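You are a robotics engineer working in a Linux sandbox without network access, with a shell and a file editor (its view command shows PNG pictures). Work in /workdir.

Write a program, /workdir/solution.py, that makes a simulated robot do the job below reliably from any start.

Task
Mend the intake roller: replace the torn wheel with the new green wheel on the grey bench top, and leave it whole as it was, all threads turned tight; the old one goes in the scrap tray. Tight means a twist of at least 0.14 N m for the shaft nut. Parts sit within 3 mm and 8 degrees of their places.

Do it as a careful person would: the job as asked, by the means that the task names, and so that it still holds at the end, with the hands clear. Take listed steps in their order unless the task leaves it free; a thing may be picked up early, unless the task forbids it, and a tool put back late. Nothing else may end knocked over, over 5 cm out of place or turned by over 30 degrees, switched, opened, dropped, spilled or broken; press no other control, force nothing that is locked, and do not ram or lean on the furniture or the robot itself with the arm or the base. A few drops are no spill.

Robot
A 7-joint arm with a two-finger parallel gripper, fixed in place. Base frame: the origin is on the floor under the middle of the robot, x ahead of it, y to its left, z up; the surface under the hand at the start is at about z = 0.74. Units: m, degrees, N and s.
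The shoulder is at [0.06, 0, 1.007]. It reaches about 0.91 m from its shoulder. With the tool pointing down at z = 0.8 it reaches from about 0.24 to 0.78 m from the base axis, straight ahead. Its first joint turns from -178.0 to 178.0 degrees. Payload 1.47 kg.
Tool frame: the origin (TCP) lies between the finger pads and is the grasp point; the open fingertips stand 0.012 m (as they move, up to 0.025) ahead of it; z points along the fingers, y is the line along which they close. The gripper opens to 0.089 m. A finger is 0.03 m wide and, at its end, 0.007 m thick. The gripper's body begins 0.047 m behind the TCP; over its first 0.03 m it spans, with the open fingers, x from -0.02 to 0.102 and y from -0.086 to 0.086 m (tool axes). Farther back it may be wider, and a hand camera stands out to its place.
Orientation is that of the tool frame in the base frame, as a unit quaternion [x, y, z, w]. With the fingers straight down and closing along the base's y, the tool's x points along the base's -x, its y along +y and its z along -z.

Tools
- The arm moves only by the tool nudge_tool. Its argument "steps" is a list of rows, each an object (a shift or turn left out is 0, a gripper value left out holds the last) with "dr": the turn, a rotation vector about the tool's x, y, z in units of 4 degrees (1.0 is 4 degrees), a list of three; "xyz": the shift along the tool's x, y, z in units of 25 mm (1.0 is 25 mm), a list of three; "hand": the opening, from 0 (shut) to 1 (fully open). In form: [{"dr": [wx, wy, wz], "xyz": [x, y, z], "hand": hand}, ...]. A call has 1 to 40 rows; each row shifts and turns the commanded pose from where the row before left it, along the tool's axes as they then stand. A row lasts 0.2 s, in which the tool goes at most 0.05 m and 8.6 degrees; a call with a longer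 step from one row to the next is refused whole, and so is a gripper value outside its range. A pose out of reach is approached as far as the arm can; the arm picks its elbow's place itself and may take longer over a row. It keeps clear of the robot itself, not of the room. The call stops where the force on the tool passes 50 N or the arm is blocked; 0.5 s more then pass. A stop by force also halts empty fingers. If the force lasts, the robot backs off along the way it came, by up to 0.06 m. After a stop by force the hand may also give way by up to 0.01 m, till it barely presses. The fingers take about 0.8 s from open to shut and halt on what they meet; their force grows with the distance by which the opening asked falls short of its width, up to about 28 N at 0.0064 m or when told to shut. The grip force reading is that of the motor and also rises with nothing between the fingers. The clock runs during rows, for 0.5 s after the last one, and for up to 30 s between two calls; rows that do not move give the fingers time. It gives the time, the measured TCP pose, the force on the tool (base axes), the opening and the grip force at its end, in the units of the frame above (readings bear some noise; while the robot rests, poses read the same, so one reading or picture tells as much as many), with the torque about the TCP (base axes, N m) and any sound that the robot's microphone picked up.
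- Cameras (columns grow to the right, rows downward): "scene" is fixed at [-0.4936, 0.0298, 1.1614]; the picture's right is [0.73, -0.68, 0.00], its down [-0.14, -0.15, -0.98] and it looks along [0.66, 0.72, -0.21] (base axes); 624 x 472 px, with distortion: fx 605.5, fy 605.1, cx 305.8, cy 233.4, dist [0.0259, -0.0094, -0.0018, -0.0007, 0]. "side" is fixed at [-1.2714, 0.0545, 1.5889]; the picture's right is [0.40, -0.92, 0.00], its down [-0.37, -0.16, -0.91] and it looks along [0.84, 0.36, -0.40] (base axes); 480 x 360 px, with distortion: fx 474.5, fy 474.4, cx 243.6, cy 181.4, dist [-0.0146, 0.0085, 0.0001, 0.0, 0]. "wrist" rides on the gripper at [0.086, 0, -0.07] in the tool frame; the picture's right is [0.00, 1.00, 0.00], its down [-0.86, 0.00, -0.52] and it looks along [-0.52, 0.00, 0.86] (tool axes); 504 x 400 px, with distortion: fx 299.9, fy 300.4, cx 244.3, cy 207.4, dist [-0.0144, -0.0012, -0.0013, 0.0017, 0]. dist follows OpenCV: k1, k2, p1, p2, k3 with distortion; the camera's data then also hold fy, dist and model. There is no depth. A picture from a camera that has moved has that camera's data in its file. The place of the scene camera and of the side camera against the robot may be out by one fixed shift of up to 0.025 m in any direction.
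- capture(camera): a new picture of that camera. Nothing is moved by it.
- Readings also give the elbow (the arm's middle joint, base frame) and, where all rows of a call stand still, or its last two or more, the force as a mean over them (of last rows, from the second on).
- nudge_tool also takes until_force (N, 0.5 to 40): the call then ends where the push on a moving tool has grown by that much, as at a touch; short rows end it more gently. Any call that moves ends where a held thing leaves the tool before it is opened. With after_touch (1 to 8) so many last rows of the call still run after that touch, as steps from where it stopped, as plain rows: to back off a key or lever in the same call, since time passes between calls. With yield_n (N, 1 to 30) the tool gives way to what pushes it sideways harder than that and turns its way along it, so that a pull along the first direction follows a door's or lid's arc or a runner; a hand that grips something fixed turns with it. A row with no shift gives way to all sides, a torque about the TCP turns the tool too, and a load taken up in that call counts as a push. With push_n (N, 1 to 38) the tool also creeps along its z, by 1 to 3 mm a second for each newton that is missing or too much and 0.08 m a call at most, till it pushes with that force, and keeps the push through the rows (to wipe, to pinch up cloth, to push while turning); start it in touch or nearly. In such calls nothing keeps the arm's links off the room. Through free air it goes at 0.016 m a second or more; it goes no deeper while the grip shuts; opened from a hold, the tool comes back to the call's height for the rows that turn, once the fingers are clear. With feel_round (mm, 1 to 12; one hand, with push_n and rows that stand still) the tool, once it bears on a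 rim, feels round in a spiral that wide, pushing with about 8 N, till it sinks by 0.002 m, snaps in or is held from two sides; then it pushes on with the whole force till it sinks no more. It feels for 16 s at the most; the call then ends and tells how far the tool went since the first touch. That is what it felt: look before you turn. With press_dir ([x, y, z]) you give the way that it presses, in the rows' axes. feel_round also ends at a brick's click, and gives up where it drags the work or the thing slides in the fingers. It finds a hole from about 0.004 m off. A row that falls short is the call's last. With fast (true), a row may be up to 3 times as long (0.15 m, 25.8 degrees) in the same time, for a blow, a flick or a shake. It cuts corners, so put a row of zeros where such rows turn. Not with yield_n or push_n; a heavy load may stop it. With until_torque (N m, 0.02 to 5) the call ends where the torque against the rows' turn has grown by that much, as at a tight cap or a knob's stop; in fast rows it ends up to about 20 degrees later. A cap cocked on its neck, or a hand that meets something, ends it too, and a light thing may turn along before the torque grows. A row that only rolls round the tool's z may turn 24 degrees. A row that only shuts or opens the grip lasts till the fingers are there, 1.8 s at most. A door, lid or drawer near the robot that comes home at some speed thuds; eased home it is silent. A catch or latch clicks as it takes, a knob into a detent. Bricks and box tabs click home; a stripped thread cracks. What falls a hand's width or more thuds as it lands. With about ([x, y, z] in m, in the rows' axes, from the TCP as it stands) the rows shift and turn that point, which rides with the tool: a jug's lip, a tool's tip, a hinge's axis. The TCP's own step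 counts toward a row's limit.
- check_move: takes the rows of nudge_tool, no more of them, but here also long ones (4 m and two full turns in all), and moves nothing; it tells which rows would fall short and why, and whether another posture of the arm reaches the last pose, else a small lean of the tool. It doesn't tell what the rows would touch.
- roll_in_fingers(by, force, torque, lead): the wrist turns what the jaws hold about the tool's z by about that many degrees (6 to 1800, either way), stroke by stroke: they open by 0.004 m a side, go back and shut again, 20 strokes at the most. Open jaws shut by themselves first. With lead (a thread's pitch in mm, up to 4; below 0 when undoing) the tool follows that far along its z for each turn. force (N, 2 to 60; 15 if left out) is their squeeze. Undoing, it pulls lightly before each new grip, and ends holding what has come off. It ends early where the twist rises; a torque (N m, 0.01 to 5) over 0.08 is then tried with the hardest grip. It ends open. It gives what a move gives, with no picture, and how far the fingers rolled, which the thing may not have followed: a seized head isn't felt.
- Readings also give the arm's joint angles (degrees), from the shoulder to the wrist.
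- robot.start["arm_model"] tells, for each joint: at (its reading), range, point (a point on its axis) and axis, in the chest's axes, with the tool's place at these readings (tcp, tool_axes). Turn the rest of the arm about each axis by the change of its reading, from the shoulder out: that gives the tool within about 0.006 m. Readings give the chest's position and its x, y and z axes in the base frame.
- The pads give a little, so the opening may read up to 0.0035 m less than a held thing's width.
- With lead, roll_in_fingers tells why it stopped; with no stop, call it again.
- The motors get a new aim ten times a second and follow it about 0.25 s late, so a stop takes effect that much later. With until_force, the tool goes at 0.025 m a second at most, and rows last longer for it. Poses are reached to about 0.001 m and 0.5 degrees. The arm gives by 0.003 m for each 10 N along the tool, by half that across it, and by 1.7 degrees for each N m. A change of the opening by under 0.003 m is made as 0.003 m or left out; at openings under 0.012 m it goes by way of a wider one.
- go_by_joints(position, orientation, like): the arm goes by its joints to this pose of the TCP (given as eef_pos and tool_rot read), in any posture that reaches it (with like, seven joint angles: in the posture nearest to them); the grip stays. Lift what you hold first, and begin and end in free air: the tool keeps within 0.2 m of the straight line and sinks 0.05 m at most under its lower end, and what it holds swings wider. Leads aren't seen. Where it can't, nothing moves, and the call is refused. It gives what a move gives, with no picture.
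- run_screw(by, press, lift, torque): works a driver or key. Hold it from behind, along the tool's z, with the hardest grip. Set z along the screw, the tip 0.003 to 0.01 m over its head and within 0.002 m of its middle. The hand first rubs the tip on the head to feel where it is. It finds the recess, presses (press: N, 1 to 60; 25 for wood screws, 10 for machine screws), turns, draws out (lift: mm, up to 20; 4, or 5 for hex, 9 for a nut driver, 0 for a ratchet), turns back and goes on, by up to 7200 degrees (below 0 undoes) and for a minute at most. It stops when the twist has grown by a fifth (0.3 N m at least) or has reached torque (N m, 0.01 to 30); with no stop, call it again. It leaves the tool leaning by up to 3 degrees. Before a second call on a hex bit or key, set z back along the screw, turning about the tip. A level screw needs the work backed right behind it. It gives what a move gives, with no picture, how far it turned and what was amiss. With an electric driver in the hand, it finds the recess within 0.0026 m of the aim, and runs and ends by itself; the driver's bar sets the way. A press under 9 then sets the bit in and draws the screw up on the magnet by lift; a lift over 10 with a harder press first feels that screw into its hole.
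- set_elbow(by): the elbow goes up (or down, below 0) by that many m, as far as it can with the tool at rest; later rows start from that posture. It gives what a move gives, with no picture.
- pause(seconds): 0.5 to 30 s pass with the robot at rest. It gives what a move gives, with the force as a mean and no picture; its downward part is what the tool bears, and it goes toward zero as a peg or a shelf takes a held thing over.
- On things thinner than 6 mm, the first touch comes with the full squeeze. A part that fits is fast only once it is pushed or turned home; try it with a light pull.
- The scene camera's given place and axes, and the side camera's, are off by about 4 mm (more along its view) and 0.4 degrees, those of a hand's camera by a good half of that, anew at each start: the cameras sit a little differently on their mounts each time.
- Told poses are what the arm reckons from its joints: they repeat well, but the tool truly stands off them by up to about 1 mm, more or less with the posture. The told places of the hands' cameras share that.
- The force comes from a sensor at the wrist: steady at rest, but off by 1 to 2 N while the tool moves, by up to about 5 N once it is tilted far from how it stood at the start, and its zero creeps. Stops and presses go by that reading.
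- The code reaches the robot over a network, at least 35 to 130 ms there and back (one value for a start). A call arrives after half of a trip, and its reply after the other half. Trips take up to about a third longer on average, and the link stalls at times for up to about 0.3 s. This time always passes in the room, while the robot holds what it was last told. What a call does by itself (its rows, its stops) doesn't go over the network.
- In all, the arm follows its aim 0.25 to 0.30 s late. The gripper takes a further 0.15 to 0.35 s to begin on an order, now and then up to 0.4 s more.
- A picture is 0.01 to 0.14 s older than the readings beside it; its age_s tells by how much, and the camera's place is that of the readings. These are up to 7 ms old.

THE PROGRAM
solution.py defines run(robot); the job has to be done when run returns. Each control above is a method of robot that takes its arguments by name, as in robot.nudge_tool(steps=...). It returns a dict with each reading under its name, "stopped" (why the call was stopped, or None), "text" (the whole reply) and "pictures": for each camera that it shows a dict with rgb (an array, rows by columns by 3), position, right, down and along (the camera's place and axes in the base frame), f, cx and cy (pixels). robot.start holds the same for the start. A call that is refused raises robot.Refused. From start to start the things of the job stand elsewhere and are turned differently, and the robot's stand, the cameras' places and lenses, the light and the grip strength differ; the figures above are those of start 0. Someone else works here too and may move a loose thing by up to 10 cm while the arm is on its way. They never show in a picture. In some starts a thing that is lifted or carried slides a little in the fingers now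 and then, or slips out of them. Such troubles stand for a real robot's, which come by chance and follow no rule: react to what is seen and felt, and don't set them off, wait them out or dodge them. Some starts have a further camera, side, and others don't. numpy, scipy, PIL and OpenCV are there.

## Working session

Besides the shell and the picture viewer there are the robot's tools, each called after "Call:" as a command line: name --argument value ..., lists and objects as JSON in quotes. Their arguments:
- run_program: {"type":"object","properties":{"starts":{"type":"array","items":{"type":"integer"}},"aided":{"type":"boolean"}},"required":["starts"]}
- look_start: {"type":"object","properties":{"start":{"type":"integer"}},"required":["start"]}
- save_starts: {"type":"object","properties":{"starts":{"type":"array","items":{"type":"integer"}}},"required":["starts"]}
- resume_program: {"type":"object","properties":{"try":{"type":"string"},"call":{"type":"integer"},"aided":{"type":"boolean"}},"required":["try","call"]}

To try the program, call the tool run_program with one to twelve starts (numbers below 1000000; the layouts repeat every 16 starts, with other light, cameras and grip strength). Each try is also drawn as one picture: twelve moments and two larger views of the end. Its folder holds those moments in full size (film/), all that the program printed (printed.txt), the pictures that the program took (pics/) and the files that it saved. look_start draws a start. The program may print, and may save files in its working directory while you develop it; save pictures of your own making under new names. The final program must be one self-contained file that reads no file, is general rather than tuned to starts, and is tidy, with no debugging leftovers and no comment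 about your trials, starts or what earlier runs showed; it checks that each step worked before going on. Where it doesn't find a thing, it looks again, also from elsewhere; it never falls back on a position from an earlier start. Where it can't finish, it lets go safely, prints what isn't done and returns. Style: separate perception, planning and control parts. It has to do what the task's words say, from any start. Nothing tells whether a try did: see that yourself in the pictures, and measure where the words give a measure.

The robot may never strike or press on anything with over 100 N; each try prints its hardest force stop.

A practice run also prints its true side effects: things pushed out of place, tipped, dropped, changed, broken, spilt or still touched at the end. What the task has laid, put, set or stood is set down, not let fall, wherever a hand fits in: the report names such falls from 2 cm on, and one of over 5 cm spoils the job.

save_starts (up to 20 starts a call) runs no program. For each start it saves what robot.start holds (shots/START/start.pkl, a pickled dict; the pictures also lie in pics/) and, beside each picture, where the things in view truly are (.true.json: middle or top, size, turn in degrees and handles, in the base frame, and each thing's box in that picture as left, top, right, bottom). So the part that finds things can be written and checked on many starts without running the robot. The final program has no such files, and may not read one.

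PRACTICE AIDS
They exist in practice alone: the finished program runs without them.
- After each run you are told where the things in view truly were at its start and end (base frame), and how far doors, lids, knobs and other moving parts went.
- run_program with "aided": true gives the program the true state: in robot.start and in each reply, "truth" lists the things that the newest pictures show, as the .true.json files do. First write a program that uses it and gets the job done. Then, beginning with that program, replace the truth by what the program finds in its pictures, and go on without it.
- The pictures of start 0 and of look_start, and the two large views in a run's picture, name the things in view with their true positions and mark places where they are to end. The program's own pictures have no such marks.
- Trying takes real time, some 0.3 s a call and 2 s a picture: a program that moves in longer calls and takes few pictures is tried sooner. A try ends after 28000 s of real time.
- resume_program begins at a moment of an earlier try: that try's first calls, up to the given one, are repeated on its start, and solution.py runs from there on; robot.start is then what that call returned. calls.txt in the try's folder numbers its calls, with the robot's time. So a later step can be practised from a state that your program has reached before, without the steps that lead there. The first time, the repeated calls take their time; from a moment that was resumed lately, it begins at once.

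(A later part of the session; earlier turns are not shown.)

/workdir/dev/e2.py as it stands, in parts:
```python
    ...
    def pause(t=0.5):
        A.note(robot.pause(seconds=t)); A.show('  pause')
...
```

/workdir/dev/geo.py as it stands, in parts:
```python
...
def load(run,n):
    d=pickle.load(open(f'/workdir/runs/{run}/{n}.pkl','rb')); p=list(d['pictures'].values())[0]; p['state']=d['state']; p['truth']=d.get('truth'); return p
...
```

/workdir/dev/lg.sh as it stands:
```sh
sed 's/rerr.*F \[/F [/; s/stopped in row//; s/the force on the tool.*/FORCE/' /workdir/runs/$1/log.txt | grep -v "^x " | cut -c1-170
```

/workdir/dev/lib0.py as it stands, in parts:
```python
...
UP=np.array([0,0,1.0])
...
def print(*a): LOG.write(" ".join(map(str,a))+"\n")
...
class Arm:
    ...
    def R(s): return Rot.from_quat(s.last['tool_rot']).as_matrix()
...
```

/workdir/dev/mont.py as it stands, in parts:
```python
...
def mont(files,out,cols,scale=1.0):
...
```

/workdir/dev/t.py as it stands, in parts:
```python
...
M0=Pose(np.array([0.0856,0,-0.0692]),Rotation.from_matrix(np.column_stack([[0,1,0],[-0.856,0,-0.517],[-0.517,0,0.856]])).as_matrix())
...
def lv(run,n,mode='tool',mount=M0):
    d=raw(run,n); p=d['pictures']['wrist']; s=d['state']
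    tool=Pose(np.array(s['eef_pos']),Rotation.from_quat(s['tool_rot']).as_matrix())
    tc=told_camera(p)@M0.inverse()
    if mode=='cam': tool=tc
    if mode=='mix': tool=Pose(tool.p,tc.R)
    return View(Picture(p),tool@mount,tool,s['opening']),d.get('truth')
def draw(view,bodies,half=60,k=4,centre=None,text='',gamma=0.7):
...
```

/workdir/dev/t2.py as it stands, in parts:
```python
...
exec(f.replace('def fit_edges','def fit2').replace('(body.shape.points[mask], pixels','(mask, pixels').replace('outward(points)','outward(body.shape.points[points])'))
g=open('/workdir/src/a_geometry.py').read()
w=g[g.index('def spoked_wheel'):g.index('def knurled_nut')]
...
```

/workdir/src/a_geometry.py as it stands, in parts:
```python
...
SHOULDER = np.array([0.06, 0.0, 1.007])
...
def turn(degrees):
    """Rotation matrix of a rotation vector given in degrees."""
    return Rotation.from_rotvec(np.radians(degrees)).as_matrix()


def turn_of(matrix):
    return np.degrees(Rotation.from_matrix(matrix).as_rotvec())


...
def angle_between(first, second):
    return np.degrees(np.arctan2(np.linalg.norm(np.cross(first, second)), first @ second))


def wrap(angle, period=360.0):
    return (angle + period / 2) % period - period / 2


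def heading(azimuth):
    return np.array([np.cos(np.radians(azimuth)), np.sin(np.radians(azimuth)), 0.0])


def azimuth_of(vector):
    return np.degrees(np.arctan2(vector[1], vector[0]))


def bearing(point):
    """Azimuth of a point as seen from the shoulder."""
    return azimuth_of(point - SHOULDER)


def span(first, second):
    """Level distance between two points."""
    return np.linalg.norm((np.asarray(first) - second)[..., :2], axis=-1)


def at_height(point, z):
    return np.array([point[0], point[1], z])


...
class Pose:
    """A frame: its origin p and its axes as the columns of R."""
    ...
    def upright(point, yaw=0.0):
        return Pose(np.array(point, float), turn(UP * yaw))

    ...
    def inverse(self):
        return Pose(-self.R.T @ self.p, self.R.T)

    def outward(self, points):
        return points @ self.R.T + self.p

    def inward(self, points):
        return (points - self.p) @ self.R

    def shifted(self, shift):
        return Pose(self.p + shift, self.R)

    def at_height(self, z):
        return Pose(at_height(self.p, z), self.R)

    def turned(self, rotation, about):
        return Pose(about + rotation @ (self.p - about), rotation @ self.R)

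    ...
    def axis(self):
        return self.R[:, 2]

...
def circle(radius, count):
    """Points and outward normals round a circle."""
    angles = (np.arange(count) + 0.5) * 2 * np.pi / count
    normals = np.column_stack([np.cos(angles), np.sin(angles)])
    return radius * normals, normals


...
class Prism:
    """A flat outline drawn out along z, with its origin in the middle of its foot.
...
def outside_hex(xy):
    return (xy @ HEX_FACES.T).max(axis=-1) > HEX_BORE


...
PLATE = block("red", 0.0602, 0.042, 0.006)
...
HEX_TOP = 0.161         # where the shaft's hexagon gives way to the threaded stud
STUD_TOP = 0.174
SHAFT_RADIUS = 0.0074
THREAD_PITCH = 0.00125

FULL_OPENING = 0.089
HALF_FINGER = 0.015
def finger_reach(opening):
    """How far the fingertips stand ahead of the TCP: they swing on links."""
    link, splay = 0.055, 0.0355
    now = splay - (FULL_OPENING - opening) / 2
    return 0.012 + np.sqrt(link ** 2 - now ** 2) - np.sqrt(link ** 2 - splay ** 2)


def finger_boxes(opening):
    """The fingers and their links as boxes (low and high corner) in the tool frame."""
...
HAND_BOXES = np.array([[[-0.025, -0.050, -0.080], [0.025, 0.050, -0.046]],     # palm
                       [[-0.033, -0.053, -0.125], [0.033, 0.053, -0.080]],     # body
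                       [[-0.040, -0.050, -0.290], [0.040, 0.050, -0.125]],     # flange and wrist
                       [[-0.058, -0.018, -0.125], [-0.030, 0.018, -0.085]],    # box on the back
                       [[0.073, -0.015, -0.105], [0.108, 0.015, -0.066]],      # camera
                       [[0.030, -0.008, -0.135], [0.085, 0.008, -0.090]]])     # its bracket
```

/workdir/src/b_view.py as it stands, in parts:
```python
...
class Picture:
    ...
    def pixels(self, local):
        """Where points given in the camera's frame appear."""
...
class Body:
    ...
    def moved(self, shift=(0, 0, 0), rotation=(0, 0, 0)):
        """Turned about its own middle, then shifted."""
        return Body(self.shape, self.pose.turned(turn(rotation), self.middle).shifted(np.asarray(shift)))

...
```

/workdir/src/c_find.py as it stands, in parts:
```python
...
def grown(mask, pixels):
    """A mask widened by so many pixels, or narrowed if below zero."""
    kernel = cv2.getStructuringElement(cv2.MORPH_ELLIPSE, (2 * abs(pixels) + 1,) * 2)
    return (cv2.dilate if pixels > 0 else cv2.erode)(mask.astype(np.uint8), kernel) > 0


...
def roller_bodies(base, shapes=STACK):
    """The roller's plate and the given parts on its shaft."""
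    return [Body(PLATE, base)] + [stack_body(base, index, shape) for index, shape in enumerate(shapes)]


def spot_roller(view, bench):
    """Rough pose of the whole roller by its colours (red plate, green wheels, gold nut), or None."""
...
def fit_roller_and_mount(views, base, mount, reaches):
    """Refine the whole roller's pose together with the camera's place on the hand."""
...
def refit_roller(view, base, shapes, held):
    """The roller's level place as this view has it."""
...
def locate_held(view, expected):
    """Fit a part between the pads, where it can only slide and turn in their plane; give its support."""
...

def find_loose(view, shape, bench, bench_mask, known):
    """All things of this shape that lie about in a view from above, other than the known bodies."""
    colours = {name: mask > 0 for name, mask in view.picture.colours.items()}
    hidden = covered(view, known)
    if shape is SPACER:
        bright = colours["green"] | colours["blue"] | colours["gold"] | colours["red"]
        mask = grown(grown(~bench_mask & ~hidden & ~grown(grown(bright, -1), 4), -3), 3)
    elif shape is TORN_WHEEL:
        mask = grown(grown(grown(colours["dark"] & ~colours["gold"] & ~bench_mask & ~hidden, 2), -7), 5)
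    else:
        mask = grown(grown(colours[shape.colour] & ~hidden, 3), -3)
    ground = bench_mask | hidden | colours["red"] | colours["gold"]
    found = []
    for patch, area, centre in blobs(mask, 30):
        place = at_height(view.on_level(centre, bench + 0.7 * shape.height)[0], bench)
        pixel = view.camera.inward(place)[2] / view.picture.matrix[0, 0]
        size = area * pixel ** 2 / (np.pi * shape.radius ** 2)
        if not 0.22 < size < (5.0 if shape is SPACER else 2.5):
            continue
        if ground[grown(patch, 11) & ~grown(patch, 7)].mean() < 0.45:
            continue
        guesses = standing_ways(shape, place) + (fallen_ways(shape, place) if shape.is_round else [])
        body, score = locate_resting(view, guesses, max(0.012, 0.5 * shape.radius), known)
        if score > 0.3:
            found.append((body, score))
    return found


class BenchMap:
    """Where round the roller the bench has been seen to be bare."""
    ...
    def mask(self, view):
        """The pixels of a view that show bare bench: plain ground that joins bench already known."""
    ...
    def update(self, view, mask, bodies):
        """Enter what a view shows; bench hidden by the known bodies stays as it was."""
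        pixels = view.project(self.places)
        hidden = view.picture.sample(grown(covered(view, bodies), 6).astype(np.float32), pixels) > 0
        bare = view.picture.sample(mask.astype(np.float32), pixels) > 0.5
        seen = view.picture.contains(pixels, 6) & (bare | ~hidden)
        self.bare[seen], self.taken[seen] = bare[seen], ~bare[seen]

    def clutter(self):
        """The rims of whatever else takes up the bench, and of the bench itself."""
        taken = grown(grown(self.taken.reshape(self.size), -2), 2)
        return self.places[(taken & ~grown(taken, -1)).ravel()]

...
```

View /workdir/dev/z.png

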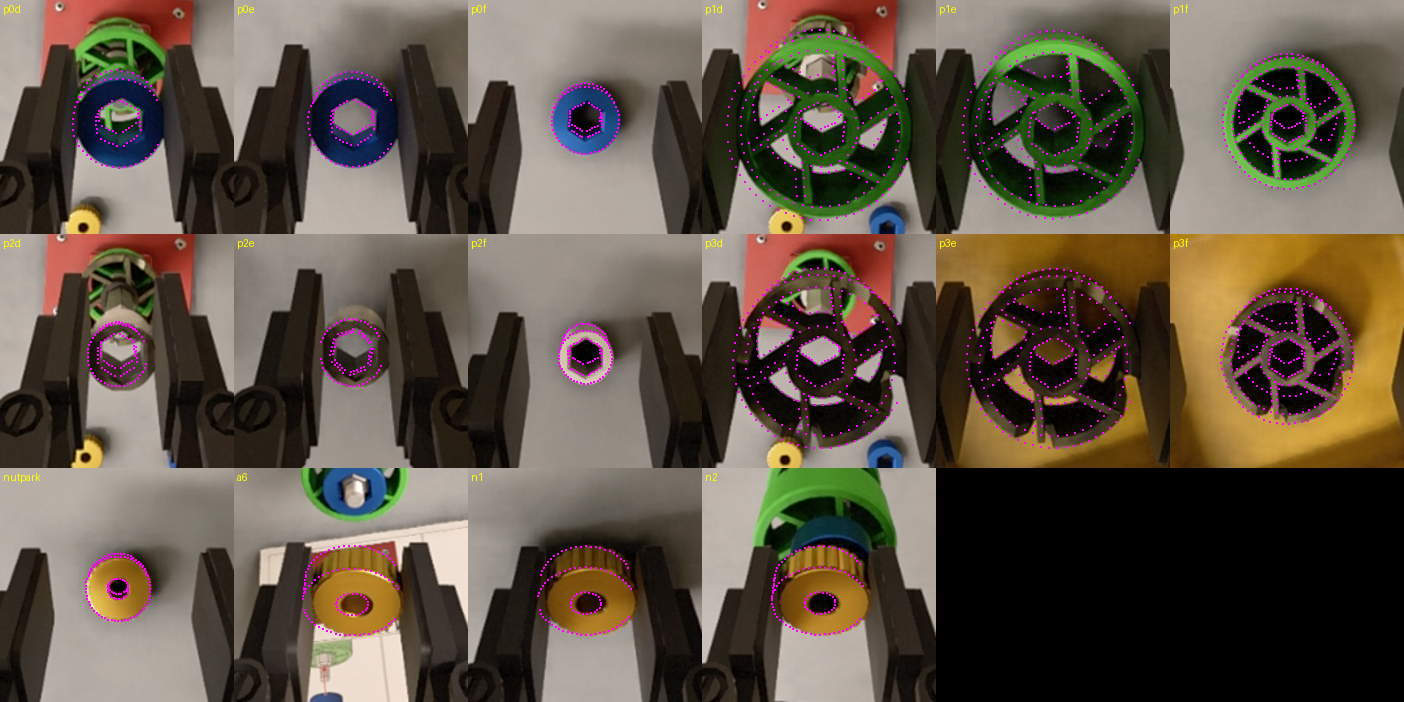

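```bash
cd /workdir && cat > dev/t6.py <<'EOF'
exec(open('/workdir/dev/t.py').read())
ims=[]
def near(T,name,p): return min([t for t in T if t['name']==name],key=lambda t:np.linalg.norm(t['centre']-p))
rng=np.random.default_rng(0)
cal={}
for s in (1,2,3,4,7,8,9,13):
    r=f'006_start{s}'; O=lv(r,'o0')
    b=spot_roller(O[0],0.74)
    b,m=fit_roller_and_mount([O[0]],b,M0,(4,3,2))
    b,m=fit_roller_and_mount([O[0],lv(r,'k0')[0]],b,m,(8,5,3,2))
    K=[lv(r,n)[0] for n in ('k0','k1','k2','k3')]
    b,m=fit_roller_and_mount(K,b,m,(12,8,5,3,2,1.5)); cal[s]=(b.p,b.R,m.p,m.R)
    print(s,(m.p-M0.p)*1000,(b.p-at_height(near(O[1],'shaft nut',b.p)['centre'],.74))*1000)
    if s in (3,7,8): continue
    for n in ('w1','w2','w3','w4','w5'):
        sh=WHEEL
        v,T=lv(r,n,mount=m); t=near(T,'green wheel',v.tool.p); t0=time.time()
        E=Body(sh,Pose.upright(np.array(t['centre'])-sh.middle,t['yaw']+rng.uniform(-20,20))).moved(v.tool.R@[rng.uniform(-.006,.006),0,rng.uniform(-.006,.006)])
        E=E.moved(-v.tool.R[:,1]*v.tool.inward(E.middle)[1])
        B,sc=locate_held(v,E)
        print('   ',n,(B.middle-t['centre'])*1000,'intool',v.tool.inward(B.middle)*1000,'yaw',round(wrap(B.pose.yaw-t['yaw'],60),1),'tilt',round(angle_between(B.pose.axis,UP),1),'s',round(sc,2),round(time.time()-t0,1), (refit_roller(v,b,STACK,[B]).p-b.p)*1000 if n=='w4' else ''); ims.append(draw(v,[B],90,1.3,text=n))
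pickle.dump(cal,open('/workdir/dev/cal6.pkl','wb'))
mont(ims,'/workdir/dev/z.png',5)
EOF
python dev/t6.py
```

```text
1 [ 0.66 -1.13 -1.61] [ 0.97  1.1  -0.1 ]
    w1 [ 1.1   1.72 -0.06] intool [-2.96 -0.09 21.39] yaw -0.0 tilt 0.1 s 0.47 1.5 
    w2 [ 1.04  1.13 -0.8 ] intool [-3.18  0.03 21.55] yaw 0.0 tilt 0.2 s 0.61 1.4 
    w3 [ 0.88  1.22 -0.93] intool [-3.19  0.02 21.56] yaw -0.1 tilt 0.2 s 0.6 1.4 
    w4 [ 0.15  0.69 -1.09] intool [-3.12  0.02 21.48] yaw -0.2 tilt 0.2 s 0.6 1.4 [0.09 0.05 0.  ]
    w5 [ 0.08  1.41 -0.76] intool [-3.15 -0.03 21.55] yaw 0.1 tilt 0.1 s 0.5 1.5 
2 [ 1.03 -0.61 -1.67] [ 0.04 -0.27 -0.35]
    w1 [ 0.56  0.26 -0.34] intool [-1.96 -0.08 22.37] yaw 0.1 tilt 0.1 s 0.54 1.5 
    w2 [ 0.49 -0.08 -0.97] intool [-1.99 -0.02 22.39] yaw 0.2 tilt 0.1 s 0.64 1.5 
    w3 [ 0.24 -0.58 -0.17] intool [-1.96  0.01 22.4 ] yaw 0.2 tilt 0.0 s 0.64 1.5 
    w4 [-0.04 -0.2  -0.34] intool [-2.11  0.01 22.5 ] yaw 0.1 tilt 0.0 s 0.63 1.4 [0.28 0.33 0.  ]
    w5 [ 0.64  0.67 -0.64] intool [-1.92 -0.03 22.39] yaw 0.2 tilt 0.1 s 0.53 1.3 
3 [-1.69  1.18 -0.89] [ 0.3  -0.05 -0.29]
4 [-0.17 -1.34  0.32] [ 0.02 -0.05 -1.09]
    w1 [-0.04 -0.47 -0.96] intool [-2.76 -0.05 22.79] yaw 0.1 tilt 0.2 s 0.51 1.3 
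    w2 [ 0.57 -0.05 -1.05] intool [-2.93 -0.03 22.91] yaw -0.1 tilt 0.3 s 0.63 1.3 
    w3 [ 0.37  0.55 -0.85] intool [-2.93 -0.03 22.91] yaw -0.1 tilt 0.2 s 0.61 1.3 
    w4 [ 0.16  0.12 -1.48] intool [-2.95 -0.04 22.92] yaw -0.0 tilt 0.2 s 0.62 1.4 [0.07 0.1  0.  ]
    w5 [ 0.4   0.16 -0.99] intool [-2.86 -0.07 22.88] yaw 0.1 tilt 0.0 s 0.54 1.3 
7 [-2.42 -1.31 -1.11] [ 0.11 -1.07 -0.89]
8 [-1.52  0.56 -2.08] [-0.48 -0.73  0.17]
9 [ 4.57 -1.66 -7.87] [-0.39 -0.16 -0.38]
    w1 [ 0.08 -0.16 -0.52] intool [-2.51 -0.07 22.09] yaw -0.4 tilt 0.1 s 0.49 1.3 
    w2 [-0.41  0.22 -0.93] intool [-2.72 -0.06 22.21] yaw -0.4 tilt 0.4 s 0.63 1.3 
    w3 [-0.41 -0.08 -0.96] intool [-2.74 -0.06 22.24] yaw -0.5 tilt 0.4 s 0.62 1.4 
    w4 [-0.11  0.16 -0.47] intool [-2.83 -0.07 22.32] yaw 0.1 tilt 0.3 s 0.62 1.4 [ 0.02 -0.18  0.  ]
    w5 [-0.   -0.08 -0.23] intool [-2.62 -0.11 22.17] yaw 0.4 tilt 0.1 s 0.53 1.4 
13 [-3.24 -0.83 -0.03] [ 0.12 -0.35  0.17]
    w1 [-0.26 -0.51  0.14] intool [-2.03 -0.05 22.1 ] yaw -0.2 tilt 0.6 s 0.51 1.4 
    w2 [-0.2   0.59  0.4 ] intool [-2.26  0.01 22.24] yaw -0.2 tilt 0.1 s 0.64 1.4 
    w3 [-0.5   0.28  0.51] intool [-2.24  0.02 22.23] yaw -0.2 tilt 0.1 s 0.63 1.4 
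    w4 [ 0.1   0.42 -0.49] intool [-2.27  0.03 22.25] yaw 0.4 tilt 0.2 s 0.63 1.5 [0.08 0.09 0.  ]
    w5 [-0.35  0.15  0.28] intool [-2.11  0.03 22.15] yaw 0.3 tilt 0.3 s 0.56 1.5 
```

View /workdir/dev/z.png

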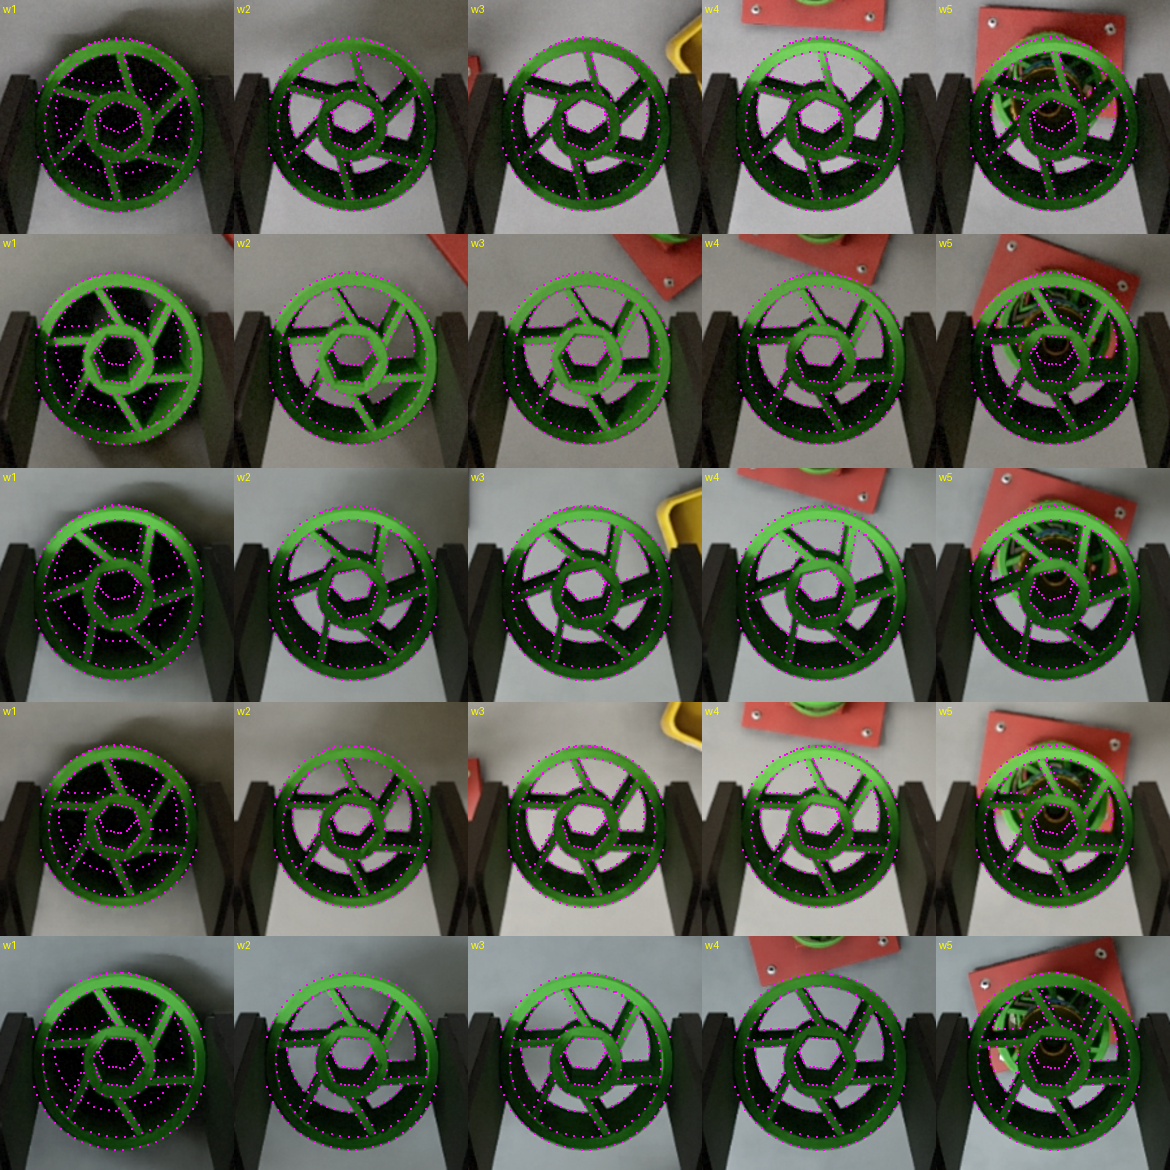

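```bash
cd /workdir && sh dev/lg.sh 007_start0 | tail -48 | cut -c1-160 | sed 's/err \[[^]]*\]//' ; cat > dev/t7.py <<'EOF'
exec(open('/workdir/dev/t.py').read())
cal=pickle.load(open('/workdir/dev/cal6.pkl','rb'))
def plain_ground(view):
    soft = cv2.GaussianBlur(view.picture.balanced, (0, 0), 1.0)
    shade = np.log(soft + 0.25)
    slope = np.hypot(cv2.Sobel(shade, cv2.CV_32F, 1, 0), cv2.Sobel(shade, cv2.CV_32F, 0, 1)) / 8
    plain = (np.ptp(shade, axis=2) < 0.22) & (soft.mean(axis=2) > 0.2) & (np.linalg.norm(slope,axis=2) < 0.045)
    specks = ~plain & ~grown(grown(~plain, -1), 4)
    return grown(grown(plain | specks, -3), 3)
ims=[]
for s in (1,2,3,4,7,8,9,13):
    r=f'006_start{s}'; b=Pose(*cal[s][:2]); m=Pose(*cal[s][2:]); M=BenchMap(b.p)
    for n in ('o0','o1','o2','k0'):
        v=lv(r,n,mount=m)[0]; mask=M.mask(v); M.update(v,mask,roller_bodies(b))
        im=v.picture.rgb.copy(); im[~mask]=im[~mask]*.5+[127,0,127]; 
        if n!='o0': ims.append(Image.fromarray(im.astype(np.uint8)))
mont(ims,'/workdir/dev/z.png',6,0.5)
EOF
python dev/t7.py
```

```text
roll-250 J7 -114.1 t 262.8 p [0.0175 0.6652 0.9354]  F [0.3, 0.1, 0.2] T [-0.01, 0.04, -0.01] op 0.0376 0.1 stop  
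roll250 J7 123.5 t 268.0 p [0.0173 0.6652 0.9346]  F [0.3, -1.5, 0.2] T [0.15, 0.09, -0.03] op 0.0276 27.4 stop  
      [([0.018, 0.665, 0.915], [0.908, 0.923], -51.0, 0)]
roll-250 J7 -113.8 t 272.7 p [0.0173 0.6653 0.9338]  F [0.3, 0.2, -0.2] T [-0.03, 0.06, 0.0] op 0.0376 0.0 stop  
roll250 J7 123.8 t 277.5 p [0.0171 0.6653 0.933 ]  F [-0.1, -0.5, 0.5] T [-0.03, 0.01, -0.02] op 0.028 27.9 stop  
      [([0.018, 0.665, 0.915], [0.907, 0.922], 59.0, 0)]
roll-250 J7 -113.4 t 282.4 p [0.0174 0.6653 0.9338]  F [0.4, 0.4, 0.6] T [-0.06, 0.07, -0.01] op 0.0376 0.0 stop  
roll250 J7 124.1 t 287.1 p [0.0172 0.6652 0.9319]  F [0.7, -1.2, 0.2] T [0.12, 0.1, -0.04] op 0.0276 28.1 stop  
      [([0.018, 0.665, 0.914], [0.906, 0.921], 169.0, 0)]
roll-250 J7 -113.5 t 291.8 p [0.0168 0.665  0.9327]  F [0.3, 0.3, 0.5] T [-0.05, 0.03, 0.01] op 0.0376 0.0 stop  
roll250 J7 124.1 t 296.4 p [0.0176 0.665  0.9311]  F [0.2, -1.0, 2.1] T [0.06, 0.07, -0.02] op 0.0276 28.0 stop  
      [([0.018, 0.665, 0.913], [0.905, 0.92], -81.0, 0)]
roll-250 J7 -113.8 t 301.1 p [0.0177 0.6649 0.9307]  F [-0.2, 0.1, 0.4] T [0.0, -0.04, 0.01] op 0.0376 0.0 stop  
roll250 J7 9.2 t 304.8 p [0.0176 0.665  0.9298]  F [-0.7, -0.4, 0.3] T [0.06, -0.05, -0.04] op 0.0276 27.8 stop  9: the torque grew by the amount 
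      [([0.018, 0.665, 0.912], [0.905, 0.92], 157.0, 0)]
  hold t 306.1 p [0.0176 0.665  0.9298]  F [-0.2, 0.0, 0.6] T [0.03, -0.08, -0.05] op 0.0276 27.6 stop  
roll-60 J7 -47.6 t 308.8 p [0.0172 0.6642 0.9293]  F [-0.1, -0.1, 0.4] T [0.01, -0.02, 0.0] op 0.0376 0.0 stop  
  hold t 310.0 p [0.0169 0.6645 0.9297]  F [0.0, -0.2, 0.3] T [0.03, 0.01, 0.0] op 0.0376 0.1 stop  
  hold t 312.4 p [0.0175 0.665  0.9299]  F [1.1, 2.0, 0.6] T [0.08, 0.04, 0.01] op 0.0276 28.0 stop  
roll2 J7 -46.1 t 313.5 p [0.0175 0.6651 0.9299]  F [0.8, 0.2, 0.2] T [0.05, 0.05, 0.12] op 0.0276 28.2 stop  
roll2 J7 -44.1 t 314.6 p [0.0175 0.6651 0.9299]  F [0.7, -0.2, 0.5] T [0.05, 0.06, 0.15] op 0.0276 27.7 stop  
      [([0.018, 0.665, 0.912], [0.905, 0.92], 153.0, 0)]
roll2 J7 -42.4 t 315.8 p [0.0175 0.6651 0.9299]  F [1.0, 0.5, 0.4] T [-0.05, 0.12, 0.16] op 0.0276 27.5 stop  
roll2 J7 -40.3 t 317.0 p [0.0176 0.6651 0.9299]  F [0.5, 0.6, 0.4] T [-0.02, 0.03, 0.04] op 0.0276 27.5 stop  
      [([0.018, 0.665, 0.912], [0.905, 0.92], 149.0, 0)]
roll2 J7 -38.8 t 318.2 p [0.0176 0.6651 0.9299]  F [0.8, 0.4, 0.2] T [0.0, 0.07, 0.2] op 0.0276 28.4 stop  
roll2 J7 -36.7 t 319.2 p [0.0175 0.6651 0.9299]  F [0.4, 0.5, 0.4] T [-0.04, 0.05, 0.21] op 0.0276 28.3 stop  
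      [([0.018, 0.665, 0.912], [0.905, 0.92], 146.0, 0)]
roll2 J7 -34.8 t 320.5 p [0.0174 0.6652 0.9299]  F [0.6, 0.0, 0.4] T [0.0, 0.11, 0.23] op 0.0276 27.8 stop  
roll2 J7 -32.8 t 321.6 p [0.0173 0.6653 0.9298]  F [-0.2, -0.2, 0.3] T [0.01, 0.03, 0.14] op 0.0276 27.6 stop  
      [([0.018, 0.665, 0.912], [0.905, 0.92], 144.0, 0)]
roll2 J7 -31.1 t 322.9 p [0.0173 0.6653 0.9298]  F [0.2, 0.3, 0.4] T [-0.03, 0.03, 0.26] op 0.0276 28.2 stop  
roll2 J7 -29.2 t 323.9 p [0.0174 0.6652 0.9298]  F [-0.9, 2.6, 0.1] T [0.05, 0.01, 0.23] op 0.0276 27.6 stop  
      [([0.018, 0.665, 0.912], [0.905, 0.92], 142.0, 0)]
roll2 J7 -27.3 t 325.1 p [0.0174 0.6652 0.9298]  F [-0.1, 1.0, 0.3] T [-0.05, 0.04, 0.25] op 0.0276 27.9 stop  
roll2 J7 -25.7 t 326.2 p [0.0175 0.6652 0.9298]  F [0.0, 0.3, 0.4] T [-0.02, 0.04, 0.24] op 0.0276 27.8 stop  
      [([0.018, 0.665, 0.912], [0.905, 0.92], 138.0, 0)]
roll2 J7 -23.4 t 327.4 p [0.0173 0.6653 0.9298]  F [0.1, -0.3, 0.7] T [0.06, -0.02, 0.27] op 0.0276 27.8 stop  
roll2 J7 -21.6 t 328.5 p [0.0174 0.6652 0.9298]  F [-0.4, 2.3, 0.4] T [0.1, 0.07, 0.26] op 0.028 27.6 stop  
      [([0.018, 0.665, 0.912], [0.905, 0.92], 137.0, 0)]
  hold t 329.8 p [0.0174 0.6652 0.9298]  F [-0.7, 2.3, 0.4] T [0.07, 0.05, 0.2] op 0.028 28.0 stop  
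     released [([0.018, 0.665, 0.912], [0.905, 0.92], 137.0, 0)]
roll-1 J7 -21.8 t 333.5 p [0.0176 0.665  0.9296]  F [0.1, -0.2, 0.7] T [0.03, 0.02, -0.23] op 0.028 28.3 stop  
roll-1 J7 -22.8 t 334.4 p [0.0176 0.665  0.9296]  F [0.1, 0.3, 0.2] T [-0.04, 0.04, -0.24] op 0.028 27.8 stop  
roll-1 J7 -23.8 t 335.3 p [0.0176 0.6651 0.9296]  F [-0.1, 0.0, 0.5] T [-0.01, 0.04, -0.24] op 0.028 28.0 stop  
roll-1 J7 -24.7 t 336.4 p [0.0176 0.6651 0.9296]  F [0.3, 0.0, 0.6] T [0.02, 0.12, -0.26] op 0.028 27.9 stop  
roll-1 J7 -25.6 t 337.3 p [0.0176 0.6651 0.9296]  F [-0.2, 0.0, 0.3] T [0.03, 0.04, -0.24] op 0.028 28.0 stop  
      [([0.018, 0.665, 0.912], [0.905, 0.92], 141.0, 0)]
```

View /workdir/dev/z.png

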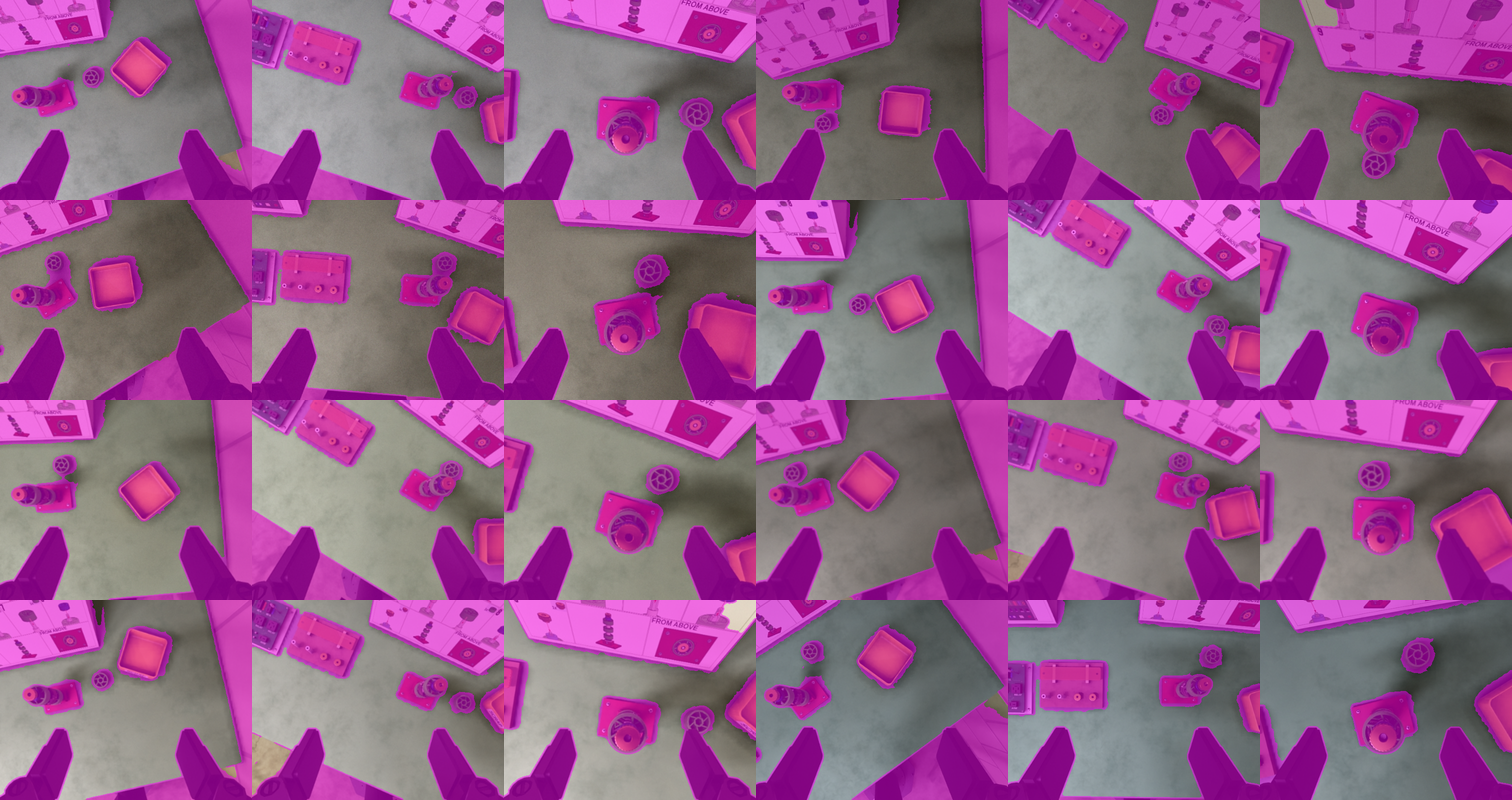

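```bash
cd /workdir && python - <<'EOF'
import re
p='src/c_find.py'; s=open(p).read()
a=s.index('def plain_ground'); b=s.index('def find_loose')
s=s[:a]+'''def plain_ground(view):
    """A mask of the grey, edgeless pixels."""
    soft = cv2.GaussianBlur(view.picture.balanced, (0, 0), 1.0)
    shade = np.log(soft + 0.25)
    slope = np.hypot(cv2.Sobel(shade, cv2.CV_32F, 1, 0), cv2.Sobel(shade, cv2.CV_32F, 0, 1)) / 8
    marked = (np.ptp(shade, axis=2) > 0.2) | (soft.mean(axis=2) < 0.2) | (np.linalg.norm(slope, axis=2) > 0.045)
    _, labels, stats, _ = cv2.connectedComponentsWithStats(marked.astype(np.uint8))
    specks = stats[labels, cv2.CC_STAT_AREA] < 25
    return grown(grown(~marked | specks, -3), 3)


'''+s[b:]
open(p,'w').write(s)
p='src/a_geometry.py'; s=open(p).read()
s=s.replace('''SHAFT_RADIUS = 0.0074
''','''SHAFT_RADIUS = 0.0074
SHAFT = Prism("pale", SHAFT_RADIUS, HEX_TOP, lambda xy: ~outside_hex(xy * 1.05), [circle(SHAFT_RADIUS, 12)])
STUD = Prism("pale", 0.004, STUD_TOP, lambda xy: np.linalg.norm(xy, axis=-1) < 0.004, [circle(0.004, 12)])
''')
open(p,'w').write(s)
EOF
cat > src/d_plan.py <<'EOF'


# ======================================================================
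# Planning
# ======================================================================

WORK_TILT = 31.0    # so leant, the hand lets the shaft pass before its palm, and its camera looks straight down
TRAVEL = 0.23       # TCP above the bench: a held part clears the whole roller
OVERVIEW = 0.41
HOVER = 0.05        # above a grasp: the fingertips clear all that lies loose
TIP_GAP = 0.0025    # between the fingertips and what a part rests on
SIDE_GAP = 0.008    # between each open pad and the part


def tool_axes(azimuth, tilt):
    """The fingers point down and by `tilt` toward the azimuth, and close along a level line."""
    return turn(UP * azimuth) @ turn(-Y * tilt) @ np.diag([1.0, -1.0, -1.0])


def hand_angles(pose):
    """A tool pose's azimuth, counted from its bearing, and its tilt."""
    return wrap(azimuth_of(pose.R[:, 1]) + 90 - bearing(pose.p)), np.degrees(np.arctan2(pose.R[2, 0], -pose.R[2, 2]))


def reach_in_hand(pose):
    """By how much the arm could stretch farther than this pose needs."""
    flange = pose.p - 0.247 * pose.axis - SHOULDER
    along = flange @ pose.axis
    return 0.649 - np.hypot(along, np.linalg.norm(flange - along * pose.axis) - 0.076)


def viewpoint(target, z, short=0.04):
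    """A pose at height z from which the camera looks down on a place, with the TCP so far short of it."""
    azimuth = np.clip(bearing(target), -150, 102)
    for radius in np.arange(max(span(target, SHOULDER) - short, 0.33), 0.0, -0.01):
        pose = Pose(at_height(SHOULDER + radius * heading(azimuth), z), tool_axes(azimuth, WORK_TILT))
        if reach_in_hand(pose) > 0.01:
            return pose
    return pose


def arc(start, goal):
    """Poses on the way round the robot from one pose to another, such that the wrist does not wind up."""
    first, last = (np.array([bearing(pose.p), *hand_angles(pose), span(pose.p, SHOULDER), pose.p[2]])
                   for pose in (start, goal))
    count = 1 + int(np.abs(last - first)[:2].max() / 30)
    return [Pose(at_height(SHOULDER + radius * heading(azimuth), z), tool_axes(azimuth + aside, tilt))
            for azimuth, aside, tilt, radius, z in np.linspace(first, last, count + 1)[1:-1]] + [goal]


def grasp_pose(body, azimuth, tilt, gap=TIP_GAP):
    """The tool's pose for holding a standing part, with as much of its height on the pads as will go."""
    sin, cos = np.sin(np.radians(tilt)), np.cos(np.radians(tilt))
    tip = finger_reach(body.shape.width)
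    crossing = -np.sign(tilt) * max(HALF_FINGER - 0.3 * body.shape.height / max(abs(sin), 1e-3), 0.0)
    ahead = crossing * cos + tip * sin
    return Pose(body.pose.p + UP * (HALF_FINGER * abs(sin) + tip * cos + gap) - ahead * heading(azimuth),
                tool_axes(azimuth, tilt))


def carrying_pose(in_hand, place, azimuth):
    """The tool's pose that has a held part upright on a place, with the hand toward the azimuth."""
    pose = Pose.upright(place) @ in_hand.inverse()
    return pose.turned(turn(UP * (azimuth - azimuth_of(pose.R[:, 1]) - 90)), place)


def threading_pose(in_hand, base, height):
    """The tool's pose that has a held part on the shaft's line, its hexagon matching the shaft's."""
    poses = [Pose.upright(base.p + UP * height, base.yaw + 60 * k) @ in_hand.inverse() for k in range(6)]
    return min(poses, key=lambda pose: abs(hand_angles(pose)[0]))


def obstacle_points(bodies, bench_map):
    """Points on all that the hand has to keep off."""
    bench = bench_map.centre[2]
    tops = [bench_map.clutter()]
    for body in bodies:
        points = body.shape.points[~body.shape.mantle | (abs(body.pose.axis[2]) < 0.9)]
        rings = [points * [share, share, 1] for share in ((1, 0.85, 0.7) if body.shape is PLATE else (1,))]
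        tops.append(body.pose.outward(np.concatenate(rings)))
    tops = np.concatenate(tops)
    columns = (tops[:, None] - UP * np.arange(0, 0.3, 0.01)[:, None]).reshape(-1, 3)
    columns = columns[columns[:, 2] > bench + 0.003]
    return columns[np.unique(np.round(columns / 0.003), axis=0, return_index=True)[1]]


def clearance(pose, opening, obstacles, enough=0.015):
    """The least distance between the hand and the obstacles, up to what is enough."""
    points = pose.inward(obstacles[span(obstacles, pose.p) < 0.28])
    points = points[(np.abs(points[:, :2]) < 0.11 + enough).all(axis=1)]
    gaps = [np.linalg.norm(np.maximum(np.maximum(low - points, points - high), 0), axis=1).min(initial=enough)
            for low, high in (*finger_boxes(opening), *HAND_BOXES)]
    return min(gaps)


def ranked_poses(options, opening, obstacles, bench):
    """Of (pose, cost) options those that are free and in reach from travel height down, the best first."""
    rated = []
    for pose, cost in options:
        spare = min(reach_in_hand(pose), reach_in_hand(pose.at_height(bench + TRAVEL)))
        room = clearance(pose, opening, obstacles) if spare > 0.002 else 0.0
        if room > 0.002:
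            rated.append((cost + (hand_angles(pose)[0] / 90) ** 2 + 0.015 / room + 0.005 / spare, pose))
    return [pose for _, pose in sorted(rated, key=lambda entry: entry[0])]


def grasp_options(body, tilt):
    """Ways to take a standing part, each with a cost that favours the given tilt."""
    return [(grasp_pose(body, bearing(body.pose.p) + aside, lean, TIP_GAP + higher),
             2.5 * (lean != tilt or higher > 0) + abs(lean - tilt) / 60 + 200 * higher)
            for aside in range(-130, 131, 10)
            for lean in (WORK_TILT, 45, 20, 10, 0, -15)
            for higher in (0.0, PLATE.height - 0.001)]


def parking_places(shape, bench_map, base, bodies):
    """Places on bare bench for a part, the best first: near the roller and well away from a look-alike."""
    radius, from_roller = span(bench_map.places, SHOULDER), span(bench_map.places, base.p)
    room = bench_map.room()
    cost = from_roller + 2 * np.maximum(0.09 - room, 0) + np.maximum(radius - span(base.p, SHOULDER) + 0.04, 0)
    backdrop = base.p - 0.12 * heading(bearing(base.p))
    cost += 2 * np.maximum(0.10 - span(bench_map.places, backdrop), 0)
    good = (room > 0.04) & (radius > 0.40) & (radius < 0.67) & (from_roller > 0.125)
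    for body in bodies:
        gap = span(bench_map.places, body.middle) - body.shape.radius
        good &= gap > 0.055
        cost += np.maximum((0.18 if body.shape is shape else 0.075) - gap, 0)
    places = []
    for place in bench_map.places[good][np.argsort(cost[good])]:
        if len(places) < 12 and bearing(place) < 102 and all(span(place, other) > 0.03 for other in places):
            places.append(place)
    return places
EOF
cat > src/e_arm.py <<'EOF'


# ======================================================================
# Control
# ======================================================================

class Setback(Exception):
    """A step did not go as it should; it can be tried again."""


class Arm:
    """Moves the tool to poses in the base frame and works the gripper."""
    SHIFT_UNIT, TURN_UNIT, MOST_ROWS = 0.025, 4.0, 40
    SQUEEZE = 0.012     # asked of the fingers beyond a part's width: their full force

    def __init__(self, robot):
        self.robot = robot
        self.readings = robot.start
        self.aim = self.pose
        self.load = None    # the width of the held part

    @property
    def pose(self):
        return Pose(np.array(self.readings["eef_pos"]), Rotation.from_quat(self.readings["tool_rot"]).as_matrix())

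    @property
    def opening(self):
        return self.readings["opening"]

    @property
    def twist(self):
        """The torque against turning clockwise, as seen from above."""
        return self.readings["ft_torque"][2]

    def _row(self, shift, rotation):
        return {"xyz": (shift / self.SHIFT_UNIT).tolist(), "dr": (rotation / self.TURN_UNIT).tolist()}

    def _rows(self, goals, stride, sweep):
        rows = []
        for start, goal in zip([self.aim, *goals], goals):
            shift, rotation = goal.p - start.p, turn_of(start.R.T @ goal.R)
            count = 1 + int(max(np.linalg.norm(shift) / stride, np.linalg.norm(rotation) / sweep))
            rows += [self._row(shift @ start.R @ turn(rotation * k / count) / count, rotation / count)
                     for k in range(count)]
        return rows

    def _send(self, rows, goal, **limits):
        """Run rows that lead to the goal; tells whether one of the limits ended them early."""
        for first in range(0, len(rows), self.MOST_ROWS):
            self.readings = self.robot.nudge_tool(steps=rows[first:first + self.MOST_ROWS], **limits)
            if self.readings["stopped"]:
                break
        reason = self.readings["stopped"]
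        if reason:
            self.rest()
        self.aim = self.pose if reason else goal
        self._check_load()
        if reason and not (limits and "asked" in reason):
            raise Setback(f"the arm {reason}")
        return bool(reason)

    def _check_load(self):
        if self.load is not None and self.opening < self.load - 0.75 * self.SQUEEZE:
            self.load = None
            raise Setback("the part has left the fingers")

    def rest(self, seconds=0.5):
        self.readings = self.robot.pause(seconds=seconds)

    def reaches(self, goals):
        return bool(self.robot.check_move(steps=self._rows(goals, 0.1, 45)).get("every row is in reach"))

    def unfold(self, goal):
        """Go to a pose in free air, into the posture with the elbow up and the wrist unwound."""
        self.readings = self.robot.go_by_joints(position=goal.p.tolist(),
                                                orientation=Rotation.from_matrix(goal.R).as_quat().tolist(),
                                                like=[float(bearing(goal.p)), 0, 0, 110, 0, 45, 0])
        self.aim = self.pose if self.readings["stopped"] else goal

    def move(self, *goals, stride=0.03):
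        self._send(self._rows(goals, stride, 7), goals[-1])

    def feel(self, goal, force, stride=0.004):
        """Move gently toward the goal; tells whether something pushed back by that force."""
        return self._send(self._rows([goal], stride, 2), goal, until_force=force)

    def settle(self, goal, point=np.zeros(3), within=0.0005):
        """Take out what the arm falls short of a pose, for a point given in the tool frame."""
        for _ in range(4):
            error = goal.outward(point) - self.pose.outward(point)
            if np.linalg.norm(error * [1, 1, 0.5]) < within:
                break
            self.aim = goal.shifted(-0.8 * error)
            self.move(goal)

    def roll(self, angle, pitch=0.0, sweep=20, **limits):
        """Turn about the tool's z, following a thread of that pitch; tells whether a limit ended it."""
        count = 1 + int(abs(angle) / sweep)
        shift = UP * pitch * angle / 360
        return self._send([self._row(shift / count, UP * angle / count)] * count,
                          self.aim @ Pose(shift, turn(UP * angle)), **limits)

    def open(self, opening):
        self.load = None
        self._send([{"hand": min(opening / FULL_OPENING, 1.0)}], self.aim)

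    def grip(self, width):
        """Close on a part of that width; tells whether it is between the pads."""
        self.open(width - self.SQUEEZE)
        if self.opening > width + 0.002 or self.readings["finger_force"] < 10:
            self.rest()
        self.load = width if abs(self.opening - width) < 0.004 else None
        return self.load is not None
EOF
python - <<'EOF'
import pickle
d=pickle.load(open('/workdir/runs/006_start1/w4.pkl','rb')); print({k:v for k,v in d.items() if k not in('pictures','truth','state')}); print({k:v for k,v in d['pictures']['wrist'].items() if k!='rgb'}); print({k:v for k,v in d['state'].items() if k!='truth'})
EOF
grep -h CHECK runs/006_start1/log.txt | cut -c1-400; grep -ho "stop stopped.*" runs/*/log.txt | sed 's/row [0-9]*//' | sort | uniq -c; head -c 1500 runs/005_start0/calls.txt | tail -c 600
```

```text
{'stopped': None, 'text': 'taken', 'taken': ''}
{'position': array([ 0.4957, -0.3846,  1.0737]), 'right': array([-6.617e-01, -7.498e-01,  3.000e-04]), 'down': array([-0.7498,  0.6617, -0.0021]), 'along': array([ 0.0014, -0.0015, -1.    ]), 'f': 299.9, 'cx': 244.3, 'cy': 207.4, 'fy': 300.4, 'dist': array([-0.0144, -0.0012, -0.0013,  0.0017,  0.    ]), 'model': 'radial', 'age_s': 0.091}
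{'stopped': None, 'text': 't: 56.6\neef_pos: [0.4678, -0.3597, 0.9699]\ntool_rot: [0.901, -0.341, 0.252, 0.095]\nforce: [0.3, -0.4, -0.3]\nmean force: [0.29, -0.39, -0.31]\nft_torque: [0.01, -0.02, 0.02]\nopening: 0.0503\nfinger_force: 27.6\njoint angles: [-45.3, -2.7, 3.9, 132.7, 0.4, 18.8, -0.2]\nelbow: [0.0901, -0.0251, 1.3021]\nchest position: [0.0, -0.0, 1.007]\nchest axes: [[1.0, 0.0, 0.0], [0.0, 1.0, 0.0], [0.0, 0.0, 1.0]]', 't': 56.6, 'eef_pos': [0.4678, -0.3597, 0.9699], 'tool_rot': [0.901, -0.341, 0.252, 0.095], 'force': [0.3, -0.4, -0.3], 'mean force': [0.29, -0.39, -0.31], 'ft_torque': [0.01, -0.02, 0.02], 'opening': 0.0503, 'finger_force': 27.6, 'joint angles': [-45.3, -2.7, 3.9, 132.7, 0.4, 18.8, -0.2], 'elbow': [0.0901, -0.0251, 1.3021], 'chest position': [0.0, -0.0, 1.007], 'chest axes': [[1.0, 0.0, 0.0], [0.0, 1.0, 0.0], [0.0, 0.0, 1.0]]}
CHECK {'stopped': None, 'every row is in reach': ''}
CHECK {'stopped': None, 'every row is in reach': ''}
CHECK {'stopped': None, 'every row is in reach': ''}
CHECK {'stopped': None, 'every row is in reach': ''}
CHECK {'stopped': None, 'would fall short': 'row 6 (row 6: the arm is stretched; short by 0.057 m and 1.0 degrees; no clear posture reaches the last pose from here)'}
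      1 stop stopped in : the arm was blocked (hand on something outside); the 
     13 stop stopped in : the force on the tool changed by as much as was ask 
     17 stop stopped in : the force on the tool changed by as much as was aske 
      2 stop stopped in : the force on the tool passed its limit at 55 N (the  
      1 stop stopped in : the force on the tool passed its limit at 56 N (the  
      1 stop stopped in : the force on the tool passed its limit at 58 N (the  
      1 stop stopped in : the torque grew by the amount asked; the commanded p 
e_tool
45 254.1 s capture
46 256.0 s nudge_tool
47 258.0 s nudge_tool
48 258.2 s capture
49 261.8 s nudge_tool
50 262.0 s capture
51 263.5 s nudge_tool
52 263.8 s capture
53 267.1 s nudge_tool
54 267.3 s capture
55 269.6 s nudge_tool
56 271.5 s nudge_tool
57 271.6 s capture
58 274.3 s nudge_tool
59 275.6 s nudge_tool
60 276.7 s nudge_tool
61 276.8 s capture
62 278.7 s nudge_tool
63 281.1 s nudge_tool
64 281.2 s capture
65 285.5 s nudge_tool
66 285.7 s capture
67 287.2 s nudge_tool
68 287.3 s capture
69 291.4 s nudge_tool
70 291.5 s capture
71 294.2 s nudge_tool
72 296.1 s nudge_tool
73 296.2 s
```

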